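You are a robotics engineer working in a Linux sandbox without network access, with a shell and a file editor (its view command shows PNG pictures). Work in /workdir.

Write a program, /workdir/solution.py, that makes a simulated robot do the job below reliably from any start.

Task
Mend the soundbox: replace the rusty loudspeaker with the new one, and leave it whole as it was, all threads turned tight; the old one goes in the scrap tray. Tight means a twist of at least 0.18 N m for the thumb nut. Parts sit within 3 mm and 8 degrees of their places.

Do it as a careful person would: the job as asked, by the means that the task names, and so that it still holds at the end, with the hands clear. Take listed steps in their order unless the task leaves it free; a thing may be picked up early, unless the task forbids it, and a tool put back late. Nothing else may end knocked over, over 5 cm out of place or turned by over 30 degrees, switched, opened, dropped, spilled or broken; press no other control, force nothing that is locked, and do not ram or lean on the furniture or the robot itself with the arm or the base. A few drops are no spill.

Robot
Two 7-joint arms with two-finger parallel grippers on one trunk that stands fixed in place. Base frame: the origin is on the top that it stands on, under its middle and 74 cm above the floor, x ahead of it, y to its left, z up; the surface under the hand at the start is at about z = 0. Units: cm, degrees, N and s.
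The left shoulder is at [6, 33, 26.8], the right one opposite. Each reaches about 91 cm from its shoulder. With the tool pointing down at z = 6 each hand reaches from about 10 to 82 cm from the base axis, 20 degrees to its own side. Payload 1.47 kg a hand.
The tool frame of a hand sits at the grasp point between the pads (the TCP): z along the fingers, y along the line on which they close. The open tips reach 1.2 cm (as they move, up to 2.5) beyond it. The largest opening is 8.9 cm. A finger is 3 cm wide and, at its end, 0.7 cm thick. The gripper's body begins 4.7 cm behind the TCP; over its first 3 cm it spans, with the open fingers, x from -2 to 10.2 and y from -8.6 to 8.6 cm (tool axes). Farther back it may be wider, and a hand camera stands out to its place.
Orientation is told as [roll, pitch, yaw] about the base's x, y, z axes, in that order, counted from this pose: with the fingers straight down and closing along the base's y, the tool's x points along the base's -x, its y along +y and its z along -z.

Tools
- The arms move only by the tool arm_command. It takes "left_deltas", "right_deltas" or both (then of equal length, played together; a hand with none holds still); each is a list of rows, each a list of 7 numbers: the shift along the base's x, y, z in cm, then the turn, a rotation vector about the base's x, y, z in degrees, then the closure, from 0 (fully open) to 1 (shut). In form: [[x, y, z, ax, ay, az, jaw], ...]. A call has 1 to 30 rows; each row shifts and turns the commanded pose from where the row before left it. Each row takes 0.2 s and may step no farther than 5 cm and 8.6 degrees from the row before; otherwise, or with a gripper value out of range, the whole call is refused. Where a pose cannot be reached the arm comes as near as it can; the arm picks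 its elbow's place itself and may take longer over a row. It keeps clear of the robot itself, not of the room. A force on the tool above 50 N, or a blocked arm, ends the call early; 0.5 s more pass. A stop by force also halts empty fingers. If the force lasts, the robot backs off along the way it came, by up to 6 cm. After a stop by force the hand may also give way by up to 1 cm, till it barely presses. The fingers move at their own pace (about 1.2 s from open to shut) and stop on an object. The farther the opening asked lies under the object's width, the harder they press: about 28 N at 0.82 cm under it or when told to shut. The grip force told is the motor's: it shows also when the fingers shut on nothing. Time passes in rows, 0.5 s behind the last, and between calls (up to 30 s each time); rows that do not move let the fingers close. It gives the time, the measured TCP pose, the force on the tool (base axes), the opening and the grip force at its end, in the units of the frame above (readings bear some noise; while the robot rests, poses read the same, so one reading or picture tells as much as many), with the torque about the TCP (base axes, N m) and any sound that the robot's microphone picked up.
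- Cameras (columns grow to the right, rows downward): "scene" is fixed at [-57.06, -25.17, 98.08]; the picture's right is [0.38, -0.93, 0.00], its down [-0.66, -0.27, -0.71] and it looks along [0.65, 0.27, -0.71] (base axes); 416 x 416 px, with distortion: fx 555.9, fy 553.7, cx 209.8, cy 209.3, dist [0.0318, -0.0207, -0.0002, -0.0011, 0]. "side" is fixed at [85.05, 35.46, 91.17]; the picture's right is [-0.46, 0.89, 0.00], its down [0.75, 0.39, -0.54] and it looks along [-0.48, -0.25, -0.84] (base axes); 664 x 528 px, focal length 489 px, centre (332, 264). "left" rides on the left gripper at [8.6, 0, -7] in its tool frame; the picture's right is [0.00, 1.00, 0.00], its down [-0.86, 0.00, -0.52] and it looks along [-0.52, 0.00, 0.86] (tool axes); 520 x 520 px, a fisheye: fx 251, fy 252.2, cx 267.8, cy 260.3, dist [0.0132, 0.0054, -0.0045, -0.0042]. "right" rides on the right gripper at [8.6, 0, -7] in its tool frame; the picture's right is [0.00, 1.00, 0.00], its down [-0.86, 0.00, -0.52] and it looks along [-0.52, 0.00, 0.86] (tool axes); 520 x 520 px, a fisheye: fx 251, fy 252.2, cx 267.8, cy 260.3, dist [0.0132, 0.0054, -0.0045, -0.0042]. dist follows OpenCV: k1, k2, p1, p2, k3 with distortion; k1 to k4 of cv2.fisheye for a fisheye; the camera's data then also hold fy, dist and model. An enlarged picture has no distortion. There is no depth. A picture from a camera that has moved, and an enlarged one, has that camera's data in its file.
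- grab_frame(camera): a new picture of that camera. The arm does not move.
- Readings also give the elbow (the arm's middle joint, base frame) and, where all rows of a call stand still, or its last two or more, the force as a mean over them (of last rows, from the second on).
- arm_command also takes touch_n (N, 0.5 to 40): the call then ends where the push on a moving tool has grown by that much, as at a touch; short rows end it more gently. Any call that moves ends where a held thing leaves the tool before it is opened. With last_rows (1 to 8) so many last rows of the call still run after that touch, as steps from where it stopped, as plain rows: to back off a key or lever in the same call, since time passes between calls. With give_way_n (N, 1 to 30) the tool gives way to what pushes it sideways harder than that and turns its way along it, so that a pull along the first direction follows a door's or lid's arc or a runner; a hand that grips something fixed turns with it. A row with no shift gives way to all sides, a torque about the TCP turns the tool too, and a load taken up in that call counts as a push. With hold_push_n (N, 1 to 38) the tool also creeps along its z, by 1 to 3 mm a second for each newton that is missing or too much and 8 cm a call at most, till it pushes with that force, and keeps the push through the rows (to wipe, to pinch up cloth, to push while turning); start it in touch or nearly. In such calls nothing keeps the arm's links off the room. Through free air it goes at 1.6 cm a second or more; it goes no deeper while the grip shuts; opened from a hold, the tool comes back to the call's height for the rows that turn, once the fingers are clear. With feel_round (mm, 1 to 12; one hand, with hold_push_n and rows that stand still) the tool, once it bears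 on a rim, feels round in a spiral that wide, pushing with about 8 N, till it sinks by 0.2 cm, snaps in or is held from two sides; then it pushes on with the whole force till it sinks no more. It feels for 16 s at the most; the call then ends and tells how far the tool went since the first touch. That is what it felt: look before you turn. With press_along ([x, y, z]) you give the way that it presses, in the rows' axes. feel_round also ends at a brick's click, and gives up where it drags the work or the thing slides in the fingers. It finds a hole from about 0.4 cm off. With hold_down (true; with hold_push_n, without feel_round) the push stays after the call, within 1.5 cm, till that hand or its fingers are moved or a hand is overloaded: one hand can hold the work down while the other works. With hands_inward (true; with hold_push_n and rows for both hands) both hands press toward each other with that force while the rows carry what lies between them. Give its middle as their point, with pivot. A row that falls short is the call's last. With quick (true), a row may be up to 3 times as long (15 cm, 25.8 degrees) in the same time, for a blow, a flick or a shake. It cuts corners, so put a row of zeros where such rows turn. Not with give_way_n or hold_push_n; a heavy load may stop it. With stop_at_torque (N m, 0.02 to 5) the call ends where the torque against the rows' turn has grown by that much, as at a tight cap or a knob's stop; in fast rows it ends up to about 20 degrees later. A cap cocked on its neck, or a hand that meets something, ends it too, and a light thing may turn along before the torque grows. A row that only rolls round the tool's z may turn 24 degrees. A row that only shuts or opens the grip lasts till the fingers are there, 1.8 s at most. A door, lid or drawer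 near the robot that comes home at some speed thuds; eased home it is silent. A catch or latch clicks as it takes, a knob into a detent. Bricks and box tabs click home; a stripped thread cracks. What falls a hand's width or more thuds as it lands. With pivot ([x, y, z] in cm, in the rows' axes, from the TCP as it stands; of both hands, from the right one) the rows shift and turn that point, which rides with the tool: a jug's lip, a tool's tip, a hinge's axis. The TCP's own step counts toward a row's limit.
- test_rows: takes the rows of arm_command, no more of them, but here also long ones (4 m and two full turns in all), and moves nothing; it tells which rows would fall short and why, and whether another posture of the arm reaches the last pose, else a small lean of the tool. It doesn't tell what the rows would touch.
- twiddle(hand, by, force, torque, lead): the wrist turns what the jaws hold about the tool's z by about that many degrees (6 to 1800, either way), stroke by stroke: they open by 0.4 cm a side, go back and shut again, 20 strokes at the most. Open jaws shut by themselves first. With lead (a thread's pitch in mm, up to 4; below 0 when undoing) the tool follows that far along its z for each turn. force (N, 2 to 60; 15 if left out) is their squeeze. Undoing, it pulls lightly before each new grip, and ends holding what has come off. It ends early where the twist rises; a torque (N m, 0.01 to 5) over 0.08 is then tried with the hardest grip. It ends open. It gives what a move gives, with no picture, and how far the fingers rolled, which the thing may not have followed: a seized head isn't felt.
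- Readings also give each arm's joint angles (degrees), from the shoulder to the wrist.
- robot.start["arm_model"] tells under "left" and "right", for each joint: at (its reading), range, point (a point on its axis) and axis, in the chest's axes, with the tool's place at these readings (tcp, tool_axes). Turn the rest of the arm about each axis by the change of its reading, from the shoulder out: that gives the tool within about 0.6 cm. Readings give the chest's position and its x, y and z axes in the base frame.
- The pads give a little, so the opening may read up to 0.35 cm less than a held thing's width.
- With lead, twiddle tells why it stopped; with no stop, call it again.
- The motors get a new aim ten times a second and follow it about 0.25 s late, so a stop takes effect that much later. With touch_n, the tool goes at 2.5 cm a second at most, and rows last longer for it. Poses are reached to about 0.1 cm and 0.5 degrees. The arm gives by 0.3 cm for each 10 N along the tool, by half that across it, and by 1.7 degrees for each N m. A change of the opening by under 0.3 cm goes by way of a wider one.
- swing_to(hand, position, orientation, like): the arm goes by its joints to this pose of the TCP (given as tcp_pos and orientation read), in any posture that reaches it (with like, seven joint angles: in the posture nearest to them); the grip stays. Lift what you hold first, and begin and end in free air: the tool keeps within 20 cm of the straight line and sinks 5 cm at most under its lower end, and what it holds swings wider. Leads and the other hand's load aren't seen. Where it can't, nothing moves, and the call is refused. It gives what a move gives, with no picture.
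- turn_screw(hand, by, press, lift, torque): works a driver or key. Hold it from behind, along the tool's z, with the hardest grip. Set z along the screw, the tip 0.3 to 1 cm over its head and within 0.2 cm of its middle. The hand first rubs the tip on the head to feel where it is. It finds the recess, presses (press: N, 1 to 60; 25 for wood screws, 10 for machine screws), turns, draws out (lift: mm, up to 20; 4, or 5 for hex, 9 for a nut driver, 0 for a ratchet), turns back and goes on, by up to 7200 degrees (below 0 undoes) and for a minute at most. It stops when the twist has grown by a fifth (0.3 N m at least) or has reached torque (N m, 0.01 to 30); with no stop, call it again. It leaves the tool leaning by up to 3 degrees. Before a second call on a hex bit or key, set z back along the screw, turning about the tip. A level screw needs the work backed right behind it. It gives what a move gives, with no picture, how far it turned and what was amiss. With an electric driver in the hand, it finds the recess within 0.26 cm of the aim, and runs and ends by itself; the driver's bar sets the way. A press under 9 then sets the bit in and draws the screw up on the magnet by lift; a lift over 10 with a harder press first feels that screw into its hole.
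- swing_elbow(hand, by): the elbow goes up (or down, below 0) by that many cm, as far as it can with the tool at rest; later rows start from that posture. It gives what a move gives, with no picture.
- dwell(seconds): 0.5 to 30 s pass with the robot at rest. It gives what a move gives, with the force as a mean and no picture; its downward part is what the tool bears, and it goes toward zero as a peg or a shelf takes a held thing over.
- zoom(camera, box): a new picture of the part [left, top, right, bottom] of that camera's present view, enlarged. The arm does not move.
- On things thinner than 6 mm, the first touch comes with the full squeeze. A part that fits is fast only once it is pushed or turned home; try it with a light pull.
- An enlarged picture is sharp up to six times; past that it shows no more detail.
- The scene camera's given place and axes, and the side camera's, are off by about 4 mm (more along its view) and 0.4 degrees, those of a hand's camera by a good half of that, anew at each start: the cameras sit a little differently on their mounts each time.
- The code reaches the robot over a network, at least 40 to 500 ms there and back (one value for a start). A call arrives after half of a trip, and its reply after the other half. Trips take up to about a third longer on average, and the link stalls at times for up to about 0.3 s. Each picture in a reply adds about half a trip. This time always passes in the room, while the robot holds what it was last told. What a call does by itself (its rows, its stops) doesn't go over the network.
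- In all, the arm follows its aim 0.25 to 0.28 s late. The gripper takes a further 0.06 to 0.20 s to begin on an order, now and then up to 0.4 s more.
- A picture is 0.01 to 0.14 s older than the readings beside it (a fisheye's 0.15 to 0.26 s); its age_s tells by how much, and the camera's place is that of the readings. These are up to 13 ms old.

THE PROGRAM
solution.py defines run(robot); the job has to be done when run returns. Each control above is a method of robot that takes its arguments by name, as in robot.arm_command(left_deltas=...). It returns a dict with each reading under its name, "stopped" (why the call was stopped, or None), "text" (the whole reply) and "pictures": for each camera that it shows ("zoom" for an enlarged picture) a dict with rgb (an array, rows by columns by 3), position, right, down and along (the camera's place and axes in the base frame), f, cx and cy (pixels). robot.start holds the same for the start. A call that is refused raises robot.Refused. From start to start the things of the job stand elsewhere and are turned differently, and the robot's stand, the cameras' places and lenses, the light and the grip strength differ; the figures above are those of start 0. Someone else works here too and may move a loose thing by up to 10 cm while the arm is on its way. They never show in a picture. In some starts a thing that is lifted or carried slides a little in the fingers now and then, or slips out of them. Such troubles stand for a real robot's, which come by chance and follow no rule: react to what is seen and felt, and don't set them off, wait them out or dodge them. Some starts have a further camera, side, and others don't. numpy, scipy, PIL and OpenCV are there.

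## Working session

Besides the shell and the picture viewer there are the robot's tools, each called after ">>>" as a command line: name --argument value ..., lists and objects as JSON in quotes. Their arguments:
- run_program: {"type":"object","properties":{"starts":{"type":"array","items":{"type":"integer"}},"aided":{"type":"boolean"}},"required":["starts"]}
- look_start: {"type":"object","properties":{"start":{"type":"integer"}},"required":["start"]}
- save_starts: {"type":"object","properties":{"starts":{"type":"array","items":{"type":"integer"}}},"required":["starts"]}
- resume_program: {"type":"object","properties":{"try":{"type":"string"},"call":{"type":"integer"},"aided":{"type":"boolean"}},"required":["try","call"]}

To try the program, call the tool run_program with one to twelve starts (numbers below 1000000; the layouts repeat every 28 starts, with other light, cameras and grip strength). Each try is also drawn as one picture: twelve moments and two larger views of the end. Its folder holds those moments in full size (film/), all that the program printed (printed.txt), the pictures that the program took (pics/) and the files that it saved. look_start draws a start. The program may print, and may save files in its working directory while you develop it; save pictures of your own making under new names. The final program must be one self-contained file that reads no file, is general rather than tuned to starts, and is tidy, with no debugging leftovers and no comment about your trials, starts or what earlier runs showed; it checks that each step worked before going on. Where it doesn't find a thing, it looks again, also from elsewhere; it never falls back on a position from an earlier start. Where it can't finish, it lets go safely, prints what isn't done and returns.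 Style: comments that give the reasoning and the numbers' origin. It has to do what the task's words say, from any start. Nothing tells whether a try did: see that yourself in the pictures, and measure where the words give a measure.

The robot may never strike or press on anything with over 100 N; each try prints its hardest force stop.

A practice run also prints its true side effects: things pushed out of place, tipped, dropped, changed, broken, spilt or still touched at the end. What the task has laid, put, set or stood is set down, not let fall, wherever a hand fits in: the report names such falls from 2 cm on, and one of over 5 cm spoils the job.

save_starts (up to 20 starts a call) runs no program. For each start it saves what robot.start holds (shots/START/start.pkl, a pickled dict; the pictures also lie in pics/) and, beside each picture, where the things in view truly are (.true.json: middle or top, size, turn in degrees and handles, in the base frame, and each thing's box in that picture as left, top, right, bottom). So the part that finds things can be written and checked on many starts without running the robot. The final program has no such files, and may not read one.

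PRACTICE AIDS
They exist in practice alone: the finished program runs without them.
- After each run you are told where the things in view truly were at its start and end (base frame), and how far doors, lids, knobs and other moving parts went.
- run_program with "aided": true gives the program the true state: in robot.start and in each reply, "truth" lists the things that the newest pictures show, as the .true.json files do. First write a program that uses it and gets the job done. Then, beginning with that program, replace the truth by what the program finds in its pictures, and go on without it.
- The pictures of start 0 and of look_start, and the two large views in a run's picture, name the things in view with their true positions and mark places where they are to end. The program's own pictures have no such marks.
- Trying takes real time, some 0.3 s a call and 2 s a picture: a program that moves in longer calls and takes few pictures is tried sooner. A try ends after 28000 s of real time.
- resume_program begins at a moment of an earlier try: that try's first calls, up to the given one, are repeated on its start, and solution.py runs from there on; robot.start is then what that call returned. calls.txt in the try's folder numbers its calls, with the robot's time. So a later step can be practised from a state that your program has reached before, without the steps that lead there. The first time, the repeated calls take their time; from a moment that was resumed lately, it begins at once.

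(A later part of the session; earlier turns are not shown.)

View /workdir/v/a.png

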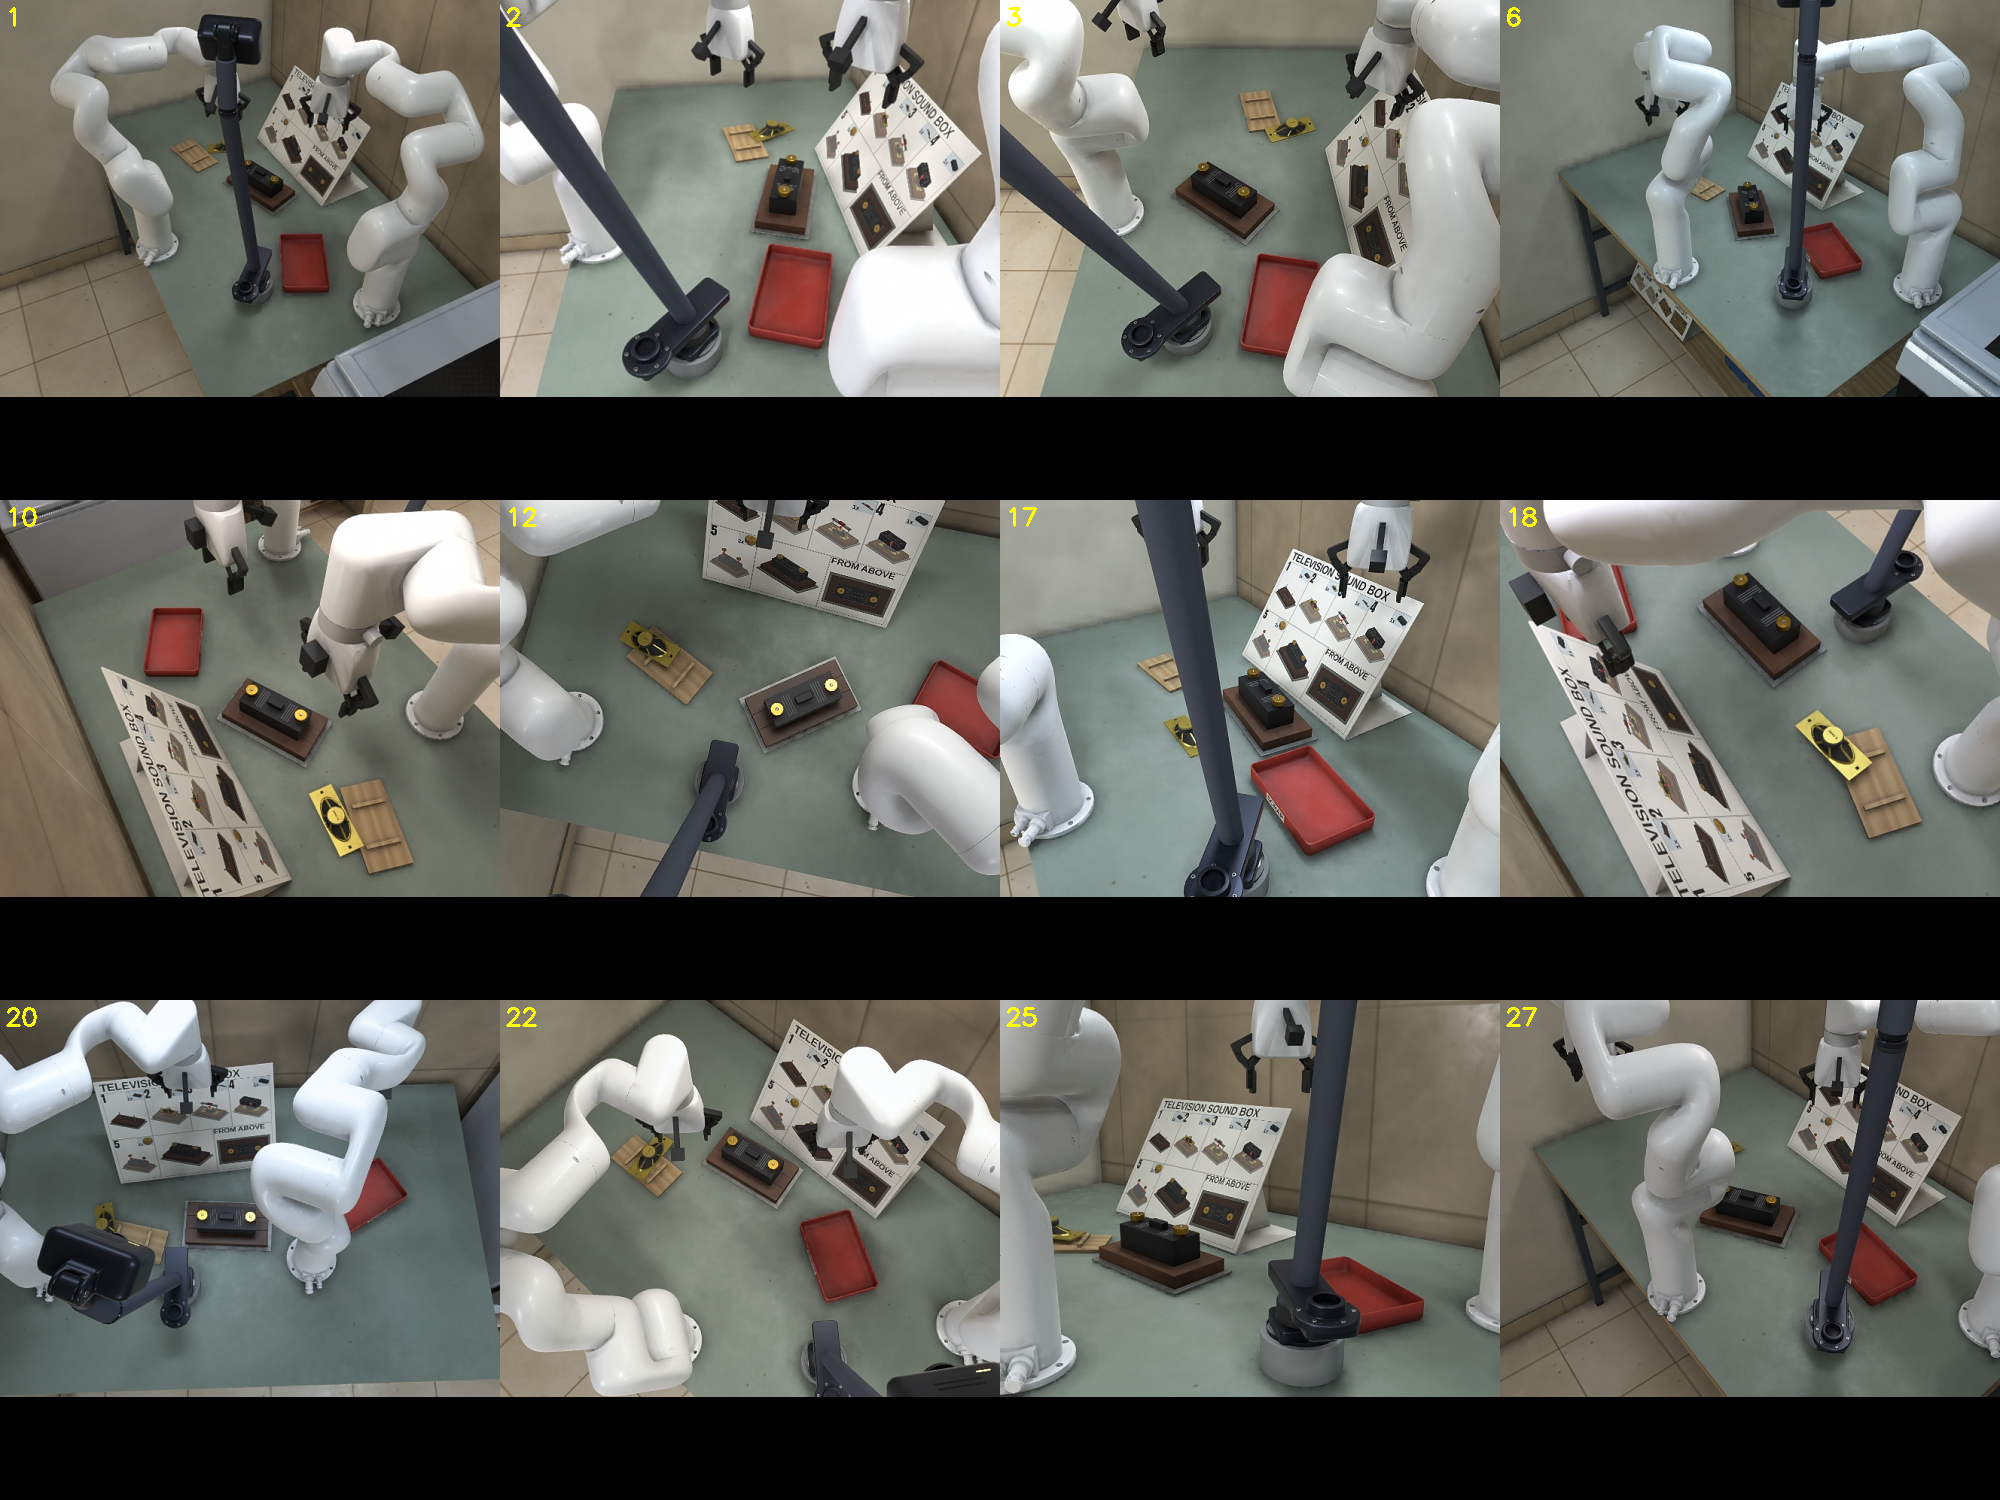

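View /workdir/v/b.png

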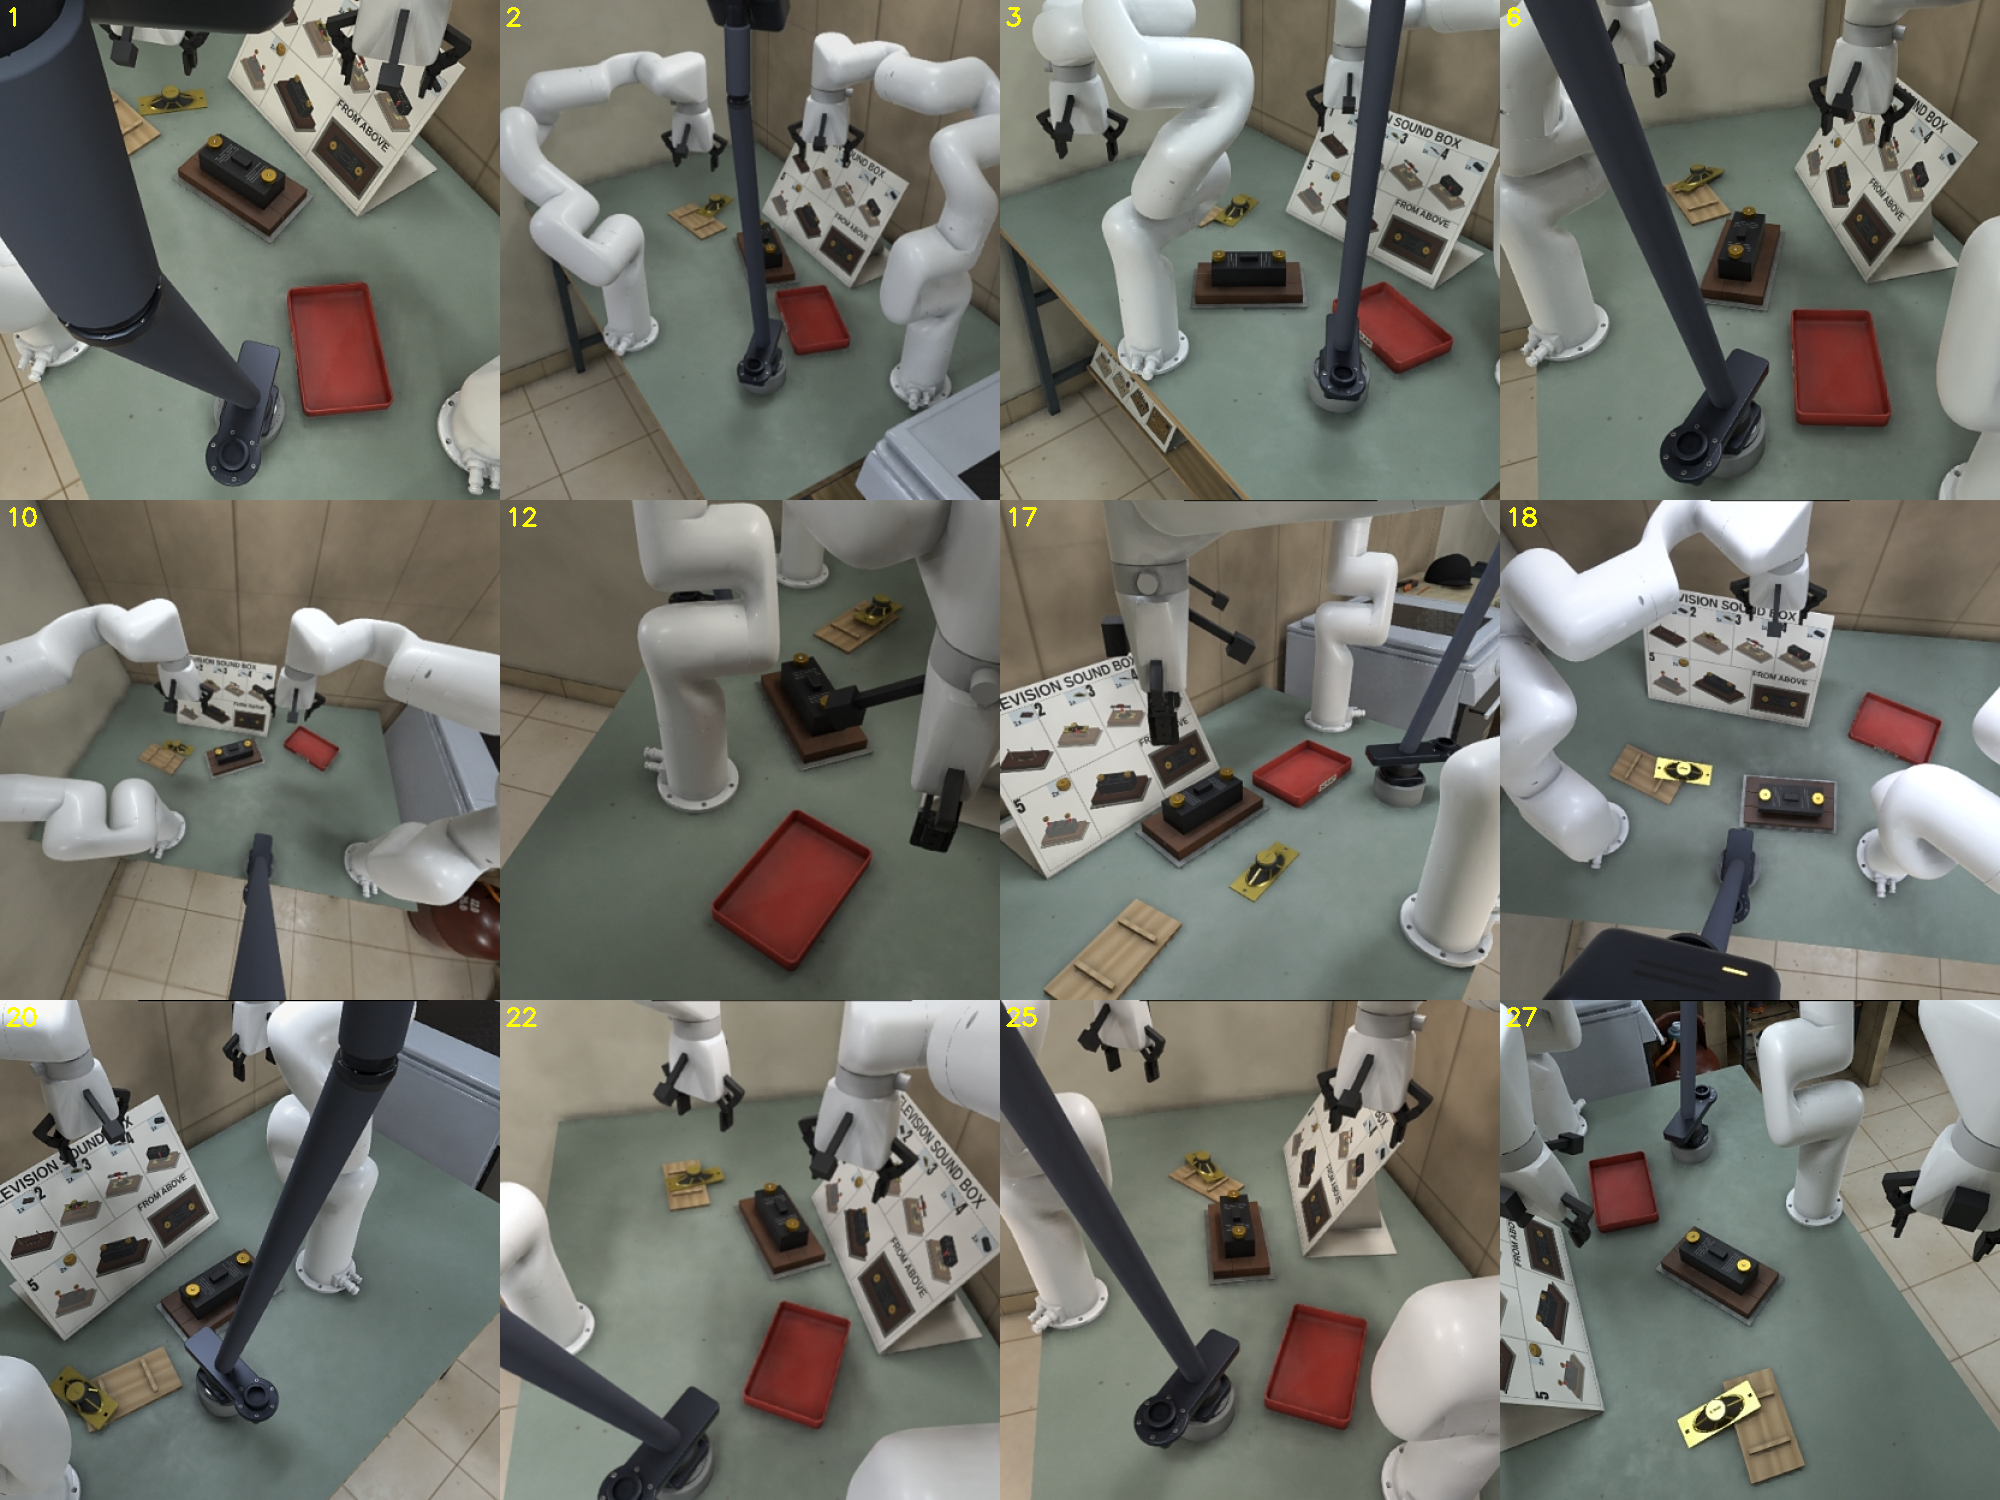

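```bash
cd /workdir; cat > solution.py <<'E'
import numpy as np, cv2
def run(robot):
    print(robot.start.get('truth'))
    for i,(c,b) in enumerate([('side',[130,180,310,470]),('side',[270,230,405,345]),('side',[375,355,480,480]),('scene',[225,30,380,220])]):
        r=robot.zoom(camera=c,box=b)
        print(r['text'])
        p=r['pictures']['zoom']
        print({k:(v if k!='rgb' else v.shape) for k,v in p.items()})
    # left hand looks at the leaflet
    r=robot.swing_to(hand='right',position=[25,-20,35],orientation=[0,0,0])
    print(r['text'])
    r=robot.swing_to(hand='left',position=[38,18,28],orientation=[0,-25,-42])
    print(r['text'])
    r=robot.grab_frame(camera='left')
    print(r['text'])
    for b in ([100,100,420,420],[100,100,260,260],[260,100,420,260],[100,260,260,420],[260,260,420,420]):
        r=robot.zoom(camera='left',box=b)
        p=r['pictures']['zoom']
        print({k:(v if k!='rgb' else v.shape) for k,v in p.items()})
    r=robot.arm_command(left_deltas=[[0,0,1,0,0,0,0]])
    print(r['text']); print(r.keys(), r['pictures'].keys())
    print([a for a in dir(robot) if not a.startswith('_')])
E
```

```text
(no output)
```

>>> run_program --starts '[0]' --aided true

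```text
start 0: the program ran to its end; ended at 8 s after 13 calls; force stops 0; side effects: none; picture: runs/003_start0/film.png
truly, at the start (base frame, cm): speaker panel middle [38.3, 12.7, 4.5], turned -103.0 degrees; new loudspeaker middle [60.2, 37.6, 2.3], turned -136.0 degrees; rear cover middle [38.3, 12.7, 5.7], turned -103.0 degrees; thumb nut middle [39.6, 18.4, 8.0], turned -103.0 degrees; thumb nut middle [36.9, 6.9, 8.0], turned -103.0 degrees; pod scrap top [13.4, -10.3, 0.4], turned -161.0 degrees; leaflet middle [60.2, -2.1, 13.3], turned -132.0 degrees; spares board middle [53.3, 40.2, 0.8], turned -147.0 degrees; scrap tray middle [13.4, -10.3, 1.5], turned -161.0 degrees
truly, at the end (base frame, cm): speaker panel middle [38.3, 12.7, 4.5], turned -103.0 degrees; new loudspeaker middle [60.2, 37.6, 2.3], turned -136.0 degrees; rear cover middle [38.3, 12.7, 5.7], turned -103.0 degrees; thumb nut middle [39.6, 18.4, 8.0], turned -103.0 degrees; thumb nut middle [36.9, 6.9, 8.0], turned -103.0 degrees; pod scrap top [13.4, -10.3, 0.4], turned -161.0 degrees; leaflet middle [60.2, -2.1, 13.3], turned -132.0 degrees; scrap tray middle [13.4, -10.3, 1.5], turned -161.0 degrees; spares board middle [53.3, 40.2, 0.8], turned -147.0 degrees
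tion': array([30.06, 25.06, 30.75]), 'right': array([6.67e-01, 7.45e-01, 2.00e-04]), 'down': array([ 0.4139, -0.3708,  0.8314]), 'along': array([ 0.6194, -0.5546, -0.5557]), 'f': 292.3, 'cx': 277.4, 'cy': 260.5, 'age_s': 0.254, 'rgb': (520, 520, 3)}
{'position': array([30.06, 25.06, 30.75]), 'right': array([6.670e-01, 7.451e-01, 1.000e-04]), 'down': array([ 0.414 , -0.3709,  0.8313]), 'along': array([ 0.6194, -0.5545, -0.5558]), 'f': 573.1, 'cx': 537.6, 'cy': 515.7, 'age_s': 0.242, 'rgb': (520, 520, 3)}
{'position': array([30.06, 25.06, 30.75]), 'right': array([6.670e-01, 7.451e-01, 2.000e-04]), 'down': array([ 0.414 , -0.3709,  0.8313]), 'along': array([ 0.6194, -0.5545, -0.5558]), 'f': 607.3, 'cx': 22.3, 'cy': 520.4, 'age_s': 0.244, 'rgb': (520, 520, 3)}
{'position': array([30.06, 25.06, 30.75]), 'right': array([6.670e-01, 7.451e-01, 3.000e-04]), 'down': array([ 0.4139, -0.3709,  0.8313]), 'along': array([ 0.6194, -0.5545, -0.5558]), 'f': 574.1, 'cx': 537.7, 'cy': 5.5, 'age_s': 0.255, 'rgb': (520, 520, 3)}
{'position': array([30.06, 25.06, 30.75]), 'right': array([6.670e-01, 7.451e-01, 3.000e-04]), 'down': array([ 0.4139, -0.3709,  0.8313]), 'along': array([ 0.6194, -0.5545, -0.5557]), 'f': 608.7, 'cx': 22.0, 'cy': 0.7, 'age_s': 0.243, 'rgb': (520, 520, 3)}
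time: 8.3
left_tcp_pos: [37.95, 17.98, 29.04]
left_orientation: [0.0, -25.2, -41.9]
left_wrist_force: [0.0, 0.0, 0.1]
left_torque: [0.05, 0.0, -0.01]
left_finger_gap: 8.85
left_grip_force: 0.0
left_joint angles: [-8.7, -47.8, 23.0, 149.7, 35.8, 57.6, 133.7]
left_elbow: [-11.85, 28.27, 50.35]
right_tcp_pos: [24.98, -20.05, 34.99]
right_orientation: [0.2, 0.0, -0.1]
right_wrist_force: [0.0, 0.7, 0.5]
right_torque: [0.01, -0.02, -0.03]
right_finger_gap: 8.9
right_grip_force: 0.1
right_joint angles: [54.8, -50.0, -11.6, 135.3, -8.7, 94.0, -133.3]
right_elbow: [-4.3, -49.18, 49.36]
left joints allow a turn about the tool's z of: [360.0, -60.0]
chest position: [0.0, -0.02, 26.79]
chest axes: [[1.0, 0.0, 0.0], [0.0, 1.0, 0.0], [0.0, 0.0, 1.0]]
dict_keys(['stopped', 'text', 'time', 'left_tcp_pos', 'left_orientation', 'left_wrist_force', 'left_torque', 'left_finger_gap', 'left_grip_force', 'left_joint angles', 'left_elbow', 'right_tcp_pos', 'right_orientation', 'right_wrist_force', 'right_torque', 'right_finger_gap', 'right_grip_force', 'right_joint angles', 'right_elbow', "left joints allow a turn about the tool's z of", 'chest position', 'chest axes', 'truth', 'pictures']) dict_keys([])
['Refused', 'start']
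```

```bash
cd /workdir; ls -R runs/003_start0; cat runs/003_start0/calls.txt; head -c 5000 runs/003_start0/printed.txt
```

```text
runs/003_start0:
calls.txt
film
film.png
pics
printed.txt
solution.py

runs/003_start0/film:
00_0s.png
01_0s.png
02_0s.png
03_5s.png
04_5s.png
05_5s.png
06_5s.png
07_5s.png
08_5s.png
09_8s.png
10_8s.png
11_8s.png

runs/003_start0/pics:
000_left.json
000_left.png
000_right.json
000_right.png
000_scene.json
000_scene.png
000_side.json
000_side.png
001_zoom.json
001_zoom.png
002_zoom.json
002_zoom.png
003_zoom.json
003_zoom.png
004_zoom.json
004_zoom.png
007_left.json
007_left.png
009_zoom.json
009_zoom.png
010_zoom.json
010_zoom.png
011_zoom.json
011_zoom.png
012_zoom.json
012_zoom.png
013_zoom.json
013_zoom.png
1 0.2 s zoom
2 0.6 s zoom
3 1.0 s zoom
4 1.4 s zoom
5 3.4 s swing_to
6 5.0 s swing_to
7 5.3 s grab_frame
8 5.7 s zoom
9 6.1 s zoom
10 6.4 s zoom
11 6.8 s zoom
12 7.2 s zoom
13 8.3 s arm_command
[{'name': 'speaker panel', 'centre': [38.3, 12.7, 4.5], 'size': [23.0, 13.0, 9.0], 'yaw': -103.0, 'tilt': 0, 'foot_top_z': [0.0, 9.0]}, {'name': 'new loudspeaker', 'centre': [60.2, 37.6, 2.3], 'size': [13.4, 5.0, 3.1], 'yaw': -136.0, 'tilt': 21, 'foot_top_z': [0.0, 4.7]}, {'name': 'rear cover', 'centre': [38.3, 12.7, 5.7], 'size': [14.6, 5.9, 5.8], 'yaw': -103.0, 'tilt': 0, 'foot_top_z': [2.8, 8.7]}, {'name': 'thumb nut', 'centre': [39.6, 18.4, 8.0], 'size': [2.6, 2.6, 1.5], 'yaw': -103.0, 'tilt': 0, 'foot_top_z': [7.3, 8.8]}, {'name': 'thumb nut', 'centre': [36.9, 6.9, 8.0], 'size': [2.6, 2.6, 1.5], 'yaw': -103.0, 'tilt': 0, 'foot_top_z': [7.3, 8.8]}, {'name': 'pod scrap', 'top': [13.4, -10.3, 0.4], 'size': [19.4, 12.4], 'yaw': -161.0}, {'name': 'leaflet', 'centre': [60.2, -2.1, 13.3], 'size': [42.0, 19.3, 26.5], 'yaw': -132.0, 'tilt': 0, 'foot_top_z':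 [0.0, 26.5]}, {'name': 'spares board', 'centre': [53.3, 40.2, 0.8], 'size': [17.0, 9.0, 1.6], 'yaw': -147.0, 'tilt': 0, 'foot_top_z': [0.0, 1.6]}, {'name': 'scrap tray', 'centre': [13.4, -10.3, 1.5], 'size': [20.0, 13.0, 3.0], 'yaw': -161.0, 'tilt': 0, 'foot_top_z': [0.0, 3.0]}]
1.82 times; it has an f, cx and cy of its own
{'position': array([85.05, 35.46, 91.17]), 'right': array([-0.4589,  0.8885,  0.    ]), 'down': array([ 0.7501,  0.3874, -0.536 ]), 'along': array([-0.4762, -0.246 , -0.8442]), 'f': 890.3, 'cx': 535.9, 'cy': 152.9, 'age_s': 0.133, 'rgb': (528, 664, 3)}
4.59 times; it has an f, cx and cy of its own
{'position': array([85.05, 35.46, 91.17]), 'right': array([-0.4589,  0.8885,  0.    ]), 'down': array([ 0.7501,  0.3874, -0.536 ]), 'along': array([-0.4762, -0.246 , -0.8442]), 'f': 2245.1, 'cx': 306.7, 'cy': 156.1, 'age_s': 0.111, 'rgb': (528, 664, 3)}
4.22 times; it has an f, cx and cy of its own
{'position': array([85.05, 35.46, 91.17]), 'right': array([-0.4589,  0.8885,  0.    ]), 'down': array([ 0.7501,  0.3874, -0.536 ]), 'along': array([-0.4762, -0.246 , -0.8442]), 'f': 2065.5, 'cx': -71.4, 'cy': -384.4, 'age_s': 0.115, 'rgb': (528, 664, 3)}
2.19 times; it has an f, cx and cy of its own
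{'position': array([-57.06, -25.17,  98.08]), 'right': array([ 0.3781, -0.9257,  0.    ]), 'down': array([-0.6559, -0.2679, -0.7057]), 'along': array([ 0.6533,  0.2668, -0.7086]), 'f': 1215.9, 'cx': 5.5, 'cy': 392.4, 'age_s': 0.113, 'rgb': (416, 416, 3)}
time: 3.4
left_tcp_pos: [39.44, 32.53, 30.27]
left_orientation: [0.0, 0.0, 0.0]
left_wrist_force: [1.1, -0.3, -0.5]
left_torque: [0.04, -0.01, 0.04]
left_finger_gap: 8.85
left_grip_force: 0.1
left_joint angles: [-39.3, -34.1, 30.7, 130.6, 16.9, 80.0, 163.9]
left_elbow: [-2.07, 22.64, 53.3]
right_tcp_pos: [24.95, -20.05, 34.99]
right_orientation: [-0.2, -0.3, 0.0]
right_wrist_force: [-0.7, -0.6, 0.1]
right_torque: [0.0, 0.01, 0.03]
right_finger_gap: 8.9
right_grip_force: 0.0
right_joint angles: [54.8, -50.1, -11.3, 135.4, -9.0, 94.0, -133.1]
right_elbow: [-4.08, -49.41, 49.47]
chest position: [0.0, -0.03, 26.79]
chest axes: [[1.0, -0.0001, 0.0], [0.0001, 1.0, 0.0], [0.0, 0.0, 1.0]]
time: 5.0
left_tcp_pos: [37.99, 17.98, 28.02]
left_orientation: [0.1, -25.1, -42.0]
left_wrist_force: [0.0, -0.1, 0.1]
left_torque: [0.0, 0.02, -0.01]
left_finger_gap: 8.85
left_grip_force: 0.0
left_joint angles: [-8.4, -47.4, 23.6, 151.1, 36.4, 55.9, 133.2]
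left_elbow: [-11.81, 28.22, 50.22]
right_tcp_pos: [24.96, -20.05, 34.98]
right_orientation: [0.2, 0.0, 0.0]
right_wrist_force: [-1.2, -0.4, 0.3]
right_torque: [0.0, -0.01, -0.02]
right_finger_gap: 8.9
right_grip_force: 0.1
right_joint angles: [54.8, -50.1, -11.6, 135.3, -8.7, 94.0, -133.3]
right_elbow: [-4.3, -49.18, 49.36]
chest position: [0.0, -0.02, 26.79]
chest axes: [[1.0, 0.0, 0.0], [0.0, 1.0, 0.0], [0.0, 0.0, 1.0]]
taken
{'position': array([30.06, 25.06, 30.75]), 'right': array([6.67e-01, 7.45e-01, 2.00e-04]), 'down': array([ 0.4139, -0.3708,  0.8314]), 'along': array([ 0.6194, -0.5546, -0.5557]), 'f': 292.3, 'cx': 277.4, 'cy': 260.5, 'age_s': 0.254, 'rgb': (520, 520, 3)}
{'position': array([30.06, 25.06, 30.75]), 'right': array([6.670e-01, 7.451e-01, 1.000e-04]), 'down': array([ 0.414 , -0.3709,  0.8313]), 'along': array([ 0.6194, -0.5545, -0.5558]), 'f': 573.1, 'cx': 537.6, 'cy': 515.7, 'age_s': 0.242, 'rgb': (520, 520, 3)}
{'position': array([30.06, 25.06, 30.75]), 'right': array([6.670e-01, 7.451e-01, 2.000e-04]), 'down': array([ 0.414 , -0.3709,  0.8313]), 'along': array([ 0.6194, -0.5545, -0.5558]), 'f': 607.3, 'cx': 22.3, 'cy': 520.4, 'age_s': 0.244, 'rgb': (520, 520, 3)}
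{'position': array([30.06, 25.06, 30.75]), 'right': array([6.670e-01, 7.451e-01, 3.000e-04]), 'down': array([ 0.4139, -0.3709,  0.8313]), 'along': array([ 0.6194, -0.5545, -0.5558]), 'f': 574.1, 'cx': 537.7, 'cy': 5.5, 'age_s': 0.255, 'rgb': (520, 520, 3)}
{'position': array([30.06, 25.06, 30.75]), 'right': array([6.670e-01, 7.451e-01, 3.000e-04]), 'down': array([ 0.4139, -0.3709,  0.8313]), 'along': array([ 0.6194, -0.5545, -0.5557]), 'f': 608.7, 'cx': 22.0, 'cy': 0.7, 'age_s': 0.243, 'rgb': (
```

```bash
cd /workdir; cat > tile.py <<'E'
import sys,cv2,numpy as np
# tile.py out cols size files...
out=sys.argv[1]; n=int(sys.argv[2]); S=int(sys.argv[3]); ims=[]
for f in sys.argv[4:]:
    im=cv2.imread(f)
    k=S/max(im.shape[:2]); im=cv2.resize(im,None,fx=k,fy=k,interpolation=cv2.INTER_AREA if k<1 else cv2.INTER_CUBIC)
    c=np.zeros((S,S,3),np.uint8); c[:im.shape[0],:im.shape[1]]=im[:S,:S]
    p=f.split('/')
    cv2.putText(c,(p[1] if len(p)>2 else '')+' '+p[-1][:-4],(5,16),0,0.5,(0,255,255),1); ims.append(c)
while len(ims)%n: ims.append(np.zeros_like(ims[0]))
cv2.imwrite(out,np.vstack([np.hstack(ims[i:i+n]) for i in range(0,len(ims),n)]))
E
P=runs/003_start0/pics; python3 tile.py v/a.png 2 700 $P/010_zoom.png $P/011_zoom.png $P/012_zoom.png $P/013_zoom.png;  python3 tile.py v/b.png 2 700 $P/002_zoom.png $P/003_zoom.png $P/009_zoom.png $P/007_left.png
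```

```text
(no output)
```

View /workdir/v/a.png

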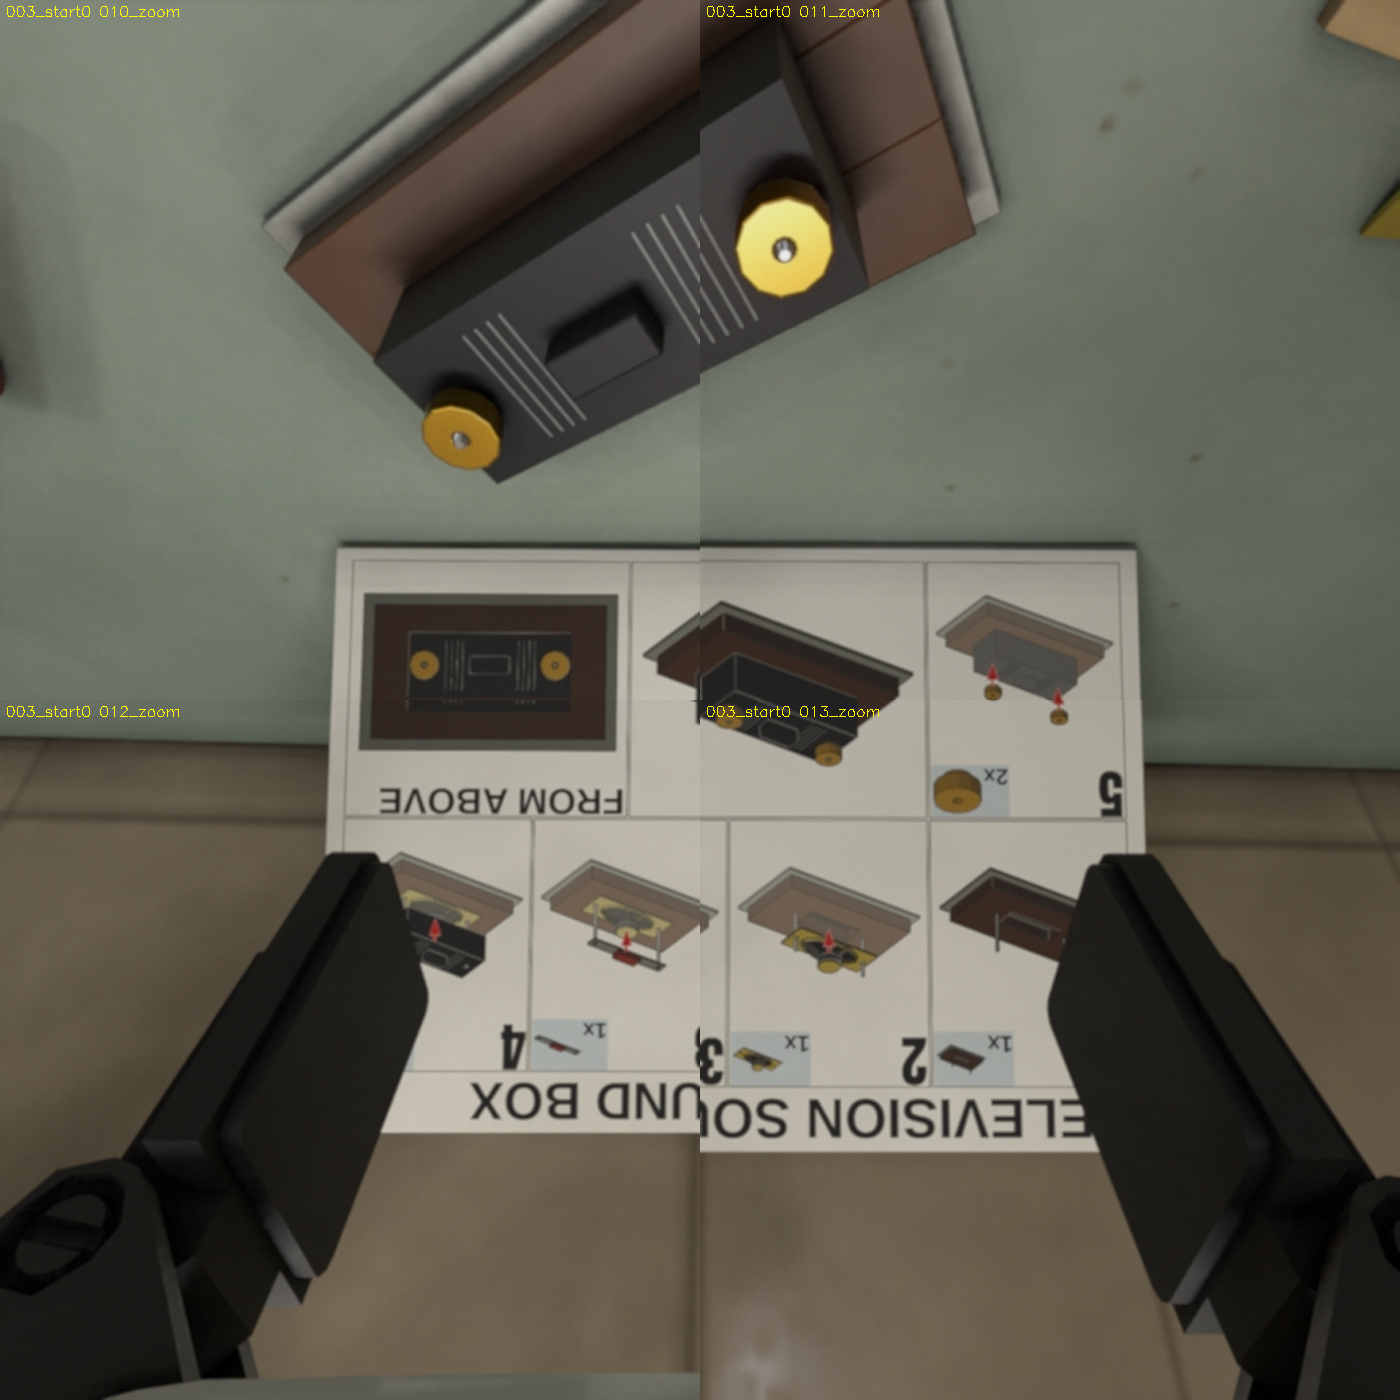

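View /workdir/v/b.png

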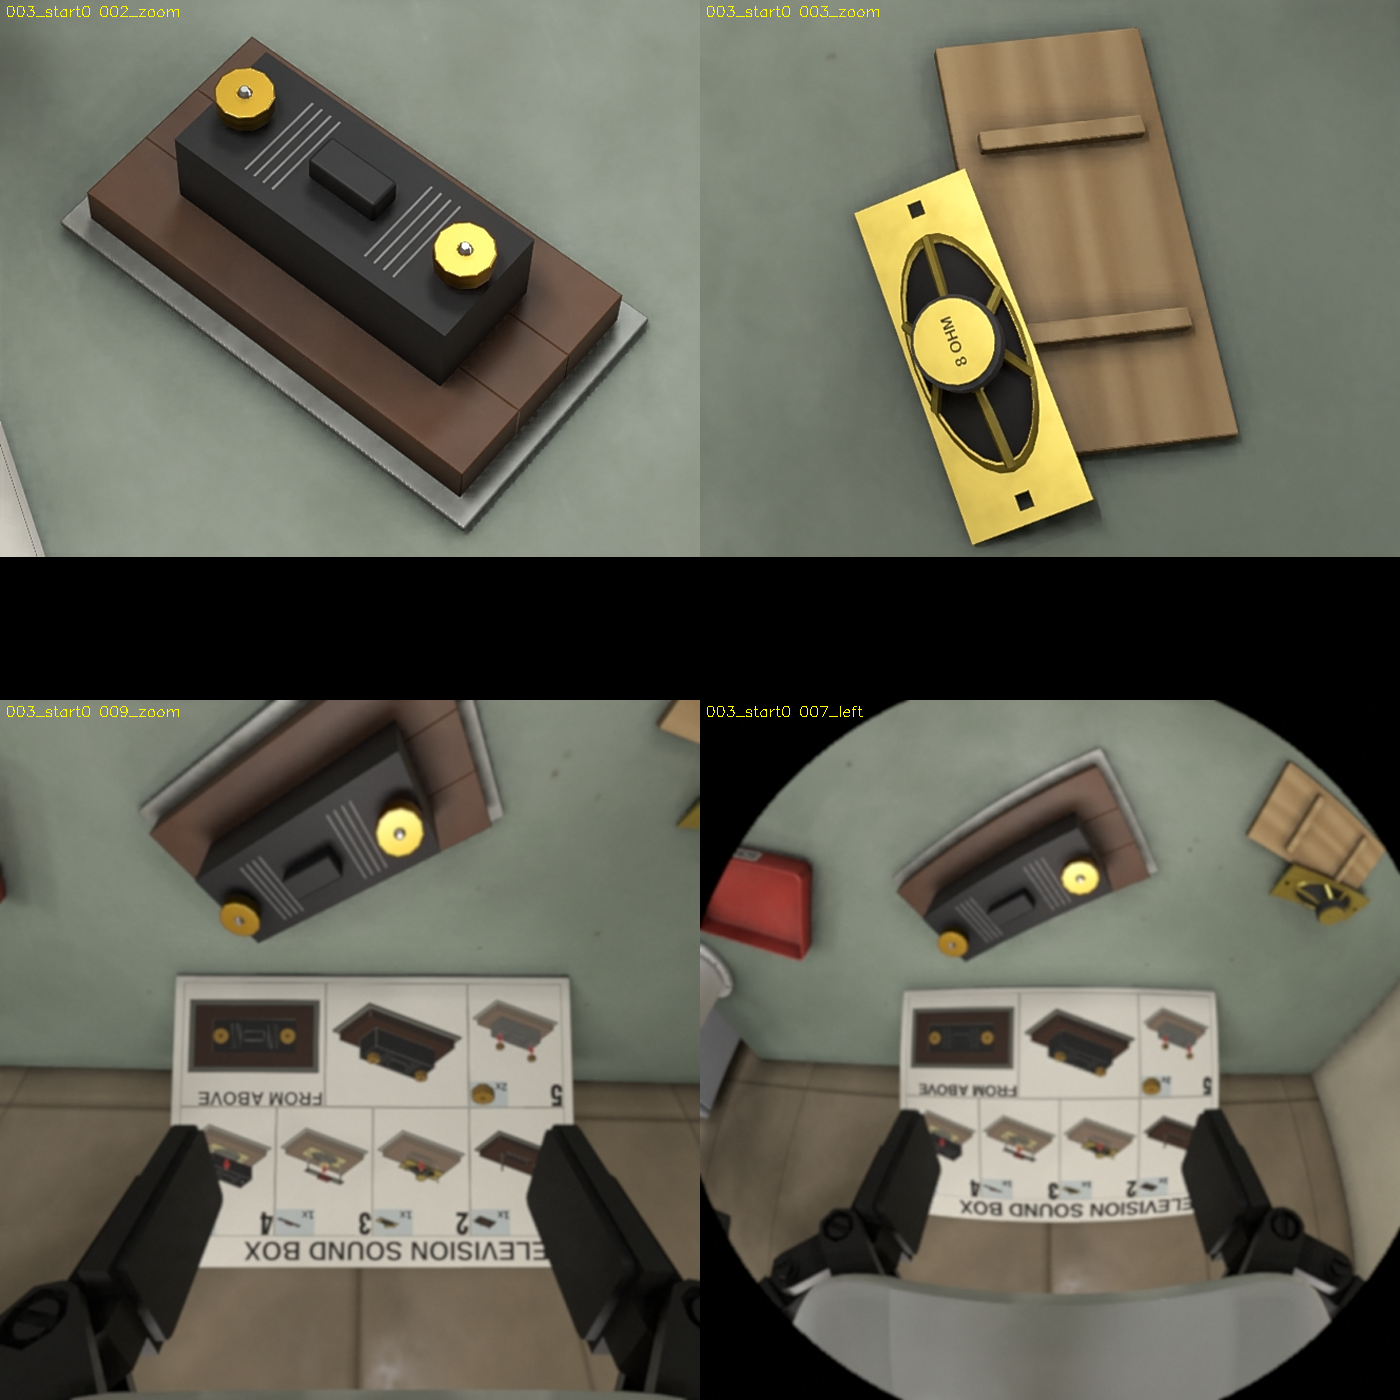

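```bash
cd /workdir; cat > explib.py <<'E'
import numpy as np, cv2, math
from scipy.spatial.transform import Rotation as Rot
R0=np.diag([-1.,1,-1])
class B:
    def __init__(s,robot,hand='left'):
        s.r=robot; s.h=hand; s.last=robot.start; s.jaw=0
    def pos(s): return np.array(s.last[s.h+'_tcp_pos'])
    def rot(s): return Rot.from_euler('xyz',s.last[s.h+'_orientation'],degrees=True)
    def show(s,tag=''):
        l=s.last;h=s.h
        print(tag,'t',l['time'],l[h+'_tcp_pos'],l[h+'_orientation'],'F',l[h+'_wrist_force'],'T',l[h+'_torque'],'gap',l[h+'_finger_gap'],l[h+'_grip_force'],'j7',l[h+'_joint angles'][6],'stop',l['stopped'])
        known=('time','left_','right_','chest','left joints','right joints')
        ex=[x for x in l['text'].split('\n') if not x.startswith(known)]
        if ex: print('    >>',ex)
    def rows(s,rows,tag='',**k):
        s.last=s.r.arm_command(**{s.h+'_deltas':[[float(x) for x in r] for r in rows]},**k); s.show(tag); return s.last
    def move(s,p,rpy=None,jaw=None,step=3.,tag='',**k):
        if jaw is not None: s.jaw=jaw
        d=np.array(p,float)-s.pos()
        rv=np.zeros(3) if rpy is None else (Rot.from_euler('xyz',rpy,degrees=True)*s.rot().inv()).as_rotvec(degrees=True)
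        n=int(max(1,math.ceil(np.linalg.norm(d)/step),math.ceil(np.linalg.norm(rv)/8)))
        n=min(n,30)
        return s.rows([[*(d/n),*(rv/n),s.jaw]]*n,tag,**k)
    def grip(s,jaw,tag=''):
        s.jaw=jaw; return s.rows([[0,0,0,0,0,0,jaw]],tag)
    def swing(s,p,rpy,tag='',**k):
        s.last=s.r.swing_to(hand=s.h,position=[float(x) for x in p],orientation=[float(x) for x in rpy],**k); s.show(tag)
    def twiddle(s,tag='',**k):
        s.last=s.r.twiddle(hand=s.h,**k); s.show(tag)
    def pic(s):
        r=s.r.grab_frame(camera=s.h); return r
    def zoom(s,box,cam=None):
        return s.r.zoom(camera=cam or s.h,box=[float(x) for x in box])
    def zoom_at(s,cam,P,half):
        p=s.r.start['pictures'].get(cam) or s.cams[cam]
        d=np.array(P)-p['position']; z=d@p['along']
        u=p['cx']+p['f']*(d@p['right'])/z; v=p['cy']+p['f']*(d@p['down'])/z; h=half*p['f']/z
        return s.zoom([u-h,v-h,u+h,v+h],cam)
def truth(r,skip=('leaflet','pod scrap')):
    for t in r.get('truth',[]):
        if t['name'] not in skip: print('      ',t['name'],t.get('centre'),t['size'],t['yaw'],t.get('tilt'),t.get('foot_top_z'),{k:v for k,v in t.items() if k not in('name','centre','size','yaw','tilt','foot_top_z')})
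E
cat explib.py > solution.py; cat >> solution.py <<'E'
def run(robot):
    b=B(robot)
    robot.swing_to(hand='right',position=[20,-35,35],orientation=[0,0,0])
    b.move([32,33,8],[0,0,0])
    for jaw in (0,0.3,0.5,0.6,0.7,0.8,0.9,1.0):
        b.grip(jaw,'jaw %.2f'%jaw)
        b.move([32,33,3.5])
        b.move([32,33,0],step=0.2,touch_n=2,tag='touch')
        if jaw in (0,0.6,1.0):
            b.pic(); b.zoom_at('side',b.pos()+[0,0,4],12); b.zoom_at('scene',b.pos()+[0,0,4],12)
        b.move([32,33,5])
    for i in range(3): b.rows([[0,0,0,0,0,0,1]],'zero')
    for i in range(4): b.rows([[0.05,0,0,0,0,0,1]],'small')
    b.move([32,33,16],jaw=0.5)
    b.move([39.6,18.4,14],[0,0,77])
    b.pic(); b.zoom([160,160,380,380])
    b.move([39.6,18.4,10.2],step=1)
    b.pic(); b.zoom([200,200,340,340])
    b.grip(0.8,'grip')
    b.twiddle(by=-720,lead=-1,tag='undo')
    truth(b.pic()); b.zoom([200,200,340,340])
E
```

```text
(no output)
```

>>> run_program --starts '[0]' --aided true

```text
start 0: the program ran to its end; ended at 74 s after 61 calls; force stops 1, the hardest at 50 N; side effects: none; picture: runs/004_start0/film.png
truly, at the start (base frame, cm): speaker panel middle [38.3, 12.7, 4.5], turned -103.0 degrees; new loudspeaker middle [60.2, 37.6, 2.3], turned -136.0 degrees; rear cover middle [38.3, 12.7, 5.7], turned -103.0 degrees; thumb nut middle [39.6, 18.4, 8.0], turned -103.0 degrees; thumb nut middle [36.9, 6.9, 8.0], turned -103.0 degrees; pod scrap top [13.4, -10.3, 0.4], turned -161.0 degrees; leaflet middle [60.2, -2.1, 13.3], turned -132.0 degrees; spares board middle [53.3, 40.2, 0.8], turned -147.0 degrees; scrap tray middle [13.4, -10.3, 1.5], turned -161.0 degrees
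truly, at the end (base frame, cm): speaker panel middle [38.3, 12.7, 4.5], turned -103.0 degrees; new loudspeaker middle [60.2, 37.6, 2.3], turned -136.0 degrees; rear cover middle [38.3, 12.7, 5.7], turned -103.0 degrees; thumb nut middle [39.6, 18.4, 8.0], turned -103.0 degrees; thumb nut middle [36.9, 6.9, 8.0], turned -103.0 degrees; pod scrap top [13.4, -10.3, 0.4], turned -161.0 degrees; spares board middle [53.3, 40.2, 0.8], turned -147.0 degrees; leaflet middle [60.2, -2.1, 13.3], turned -132.0 degrees; scrap tray middle [13.4, -10.3, 1.5], turned -161.0 degrees
small t 58.9 [32.03, 33.02, 5.03] [0.1, -0.2, 0.0] F [0.4, 1.1, 0.0] T [-0.03, 0.0, 0.0] gap 0.01 22.2 j7 158.7 stop None
    >> ['stops so far: 1, the hardest at 50 N']
small t 59.8 [32.03, 33.02, 5.03] [0.1, -0.2, 0.0] F [-0.1, -0.4, -0.3] T [-0.04, 0.03, 0.03] gap 0.01 23.4 j7 158.7 stop None
    >> ['stops so far: 1, the hardest at 50 N']
small t 60.8 [32.14, 32.96, 5.01] [0.1, -0.1, 0.1] F [0.0, 0.0, 0.1] T [-0.02, 0.01, -0.04] gap 0.01 22.4 j7 158.9 stop None
    >> ['stops so far: 1, the hardest at 50 N']
small t 61.8 [32.15, 32.95, 5.02] [0.1, -0.2, 0.0] F [0.3, 0.0, -0.2] T [-0.01, 0.01, -0.03] gap 0.01 22.3 j7 158.9 stop None
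    >> ['stops so far: 1, the hardest at 50 N']
 t 63.4 [31.97, 33.03, 15.96] [0.1, -0.2, 0.1] F [0.4, -0.2, -0.2] T [0.0, 0.01, 0.02] gap 4.4 0.1 j7 158.5 stop None
    >> ['stops so far: 1, the hardest at 50 N']
 t 66.6 [36.36, 24.78, 14.88] [0.1, -0.2, 43.7] F [0.3, 0.1, 0.2] T [0.02, 0.02, 0.02] gap 4.4 0.2 j7 175.6 stop None
    >> ['left hand out of reach, approached as far as the arm can: row 6 (row 6: joint 2, 7 at its end (1 is at the shoulder); short by 0.6 cm and 3.0 degrees)', 'stops so far: 1, the hardest at 50 N']
 t 68.4 [36.5, 24.77, 14.77] [0.2, 0.3, 43.7] F [0.3, 1.0, 0.1] T [-0.05, 0.06, -0.01] gap 4.4 0.0 j7 175.5 stop None
    >> ['left hand out of reach, approached as far as the arm can: row 1 (row 1: joint 2, 7 at its end (1 is at the shoulder); short by 0.8 cm and 0.0 degrees)', 'stops so far: 1, the hardest at 50 N']
grip t 70.7 [36.43, 24.69, 14.83] [0.1, 0.3, 43.7] F [0.5, 0.2, 0.2] T [-0.01, -0.01, -0.01] gap 1.77 0.1 j7 175.5 stop None
    >> ['stops so far: 1, the hardest at 50 N']
undo t 73.3 [36.43, 24.69, 14.83] [0.1, 0.3, 43.7] F [-0.7, -0.3, -0.4] T [0.01, 0.02, 0.0] gap 0.0 21.6 j7 175.5 stop the jaws are shut, and hold nothing
    >> ['stops so far: 1, the hardest at 50 N', 'fingers rolled: 0.0', 'strokes: 0', 'stopped: the jaws are shut, and hold nothing']
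       speaker panel [38.3, 12.7, 4.5] [23.0, 13.0, 9.0] -103.0 0 [0.0, 9.0] {}
       new loudspeaker [60.2, 37.6, 2.3] [13.4, 5.0, 3.1] -136.0 21 [0.0, 4.7] {}
       rear cover [38.3, 12.7, 5.7] [14.6, 5.9, 5.8] -103.0 0 [2.8, 8.7] {}
       thumb nut [39.6, 18.4, 8.0] [2.6, 2.6, 1.5] -103.0 0 [7.3, 8.8] {}
       thumb nut [36.9, 6.9, 8.0] [2.6, 2.6, 1.5] -103.0 0 [7.3, 8.8] {}
       spares board [53.3, 40.2, 0.8] [17.0, 9.0, 1.6] -147.0 0 [0.0, 1.6] {}
       scrap tray [13.4, -10.3, 1.5] [20.0, 13.0, 3.0] -161.0 0 [0.0, 3.0] {}
```

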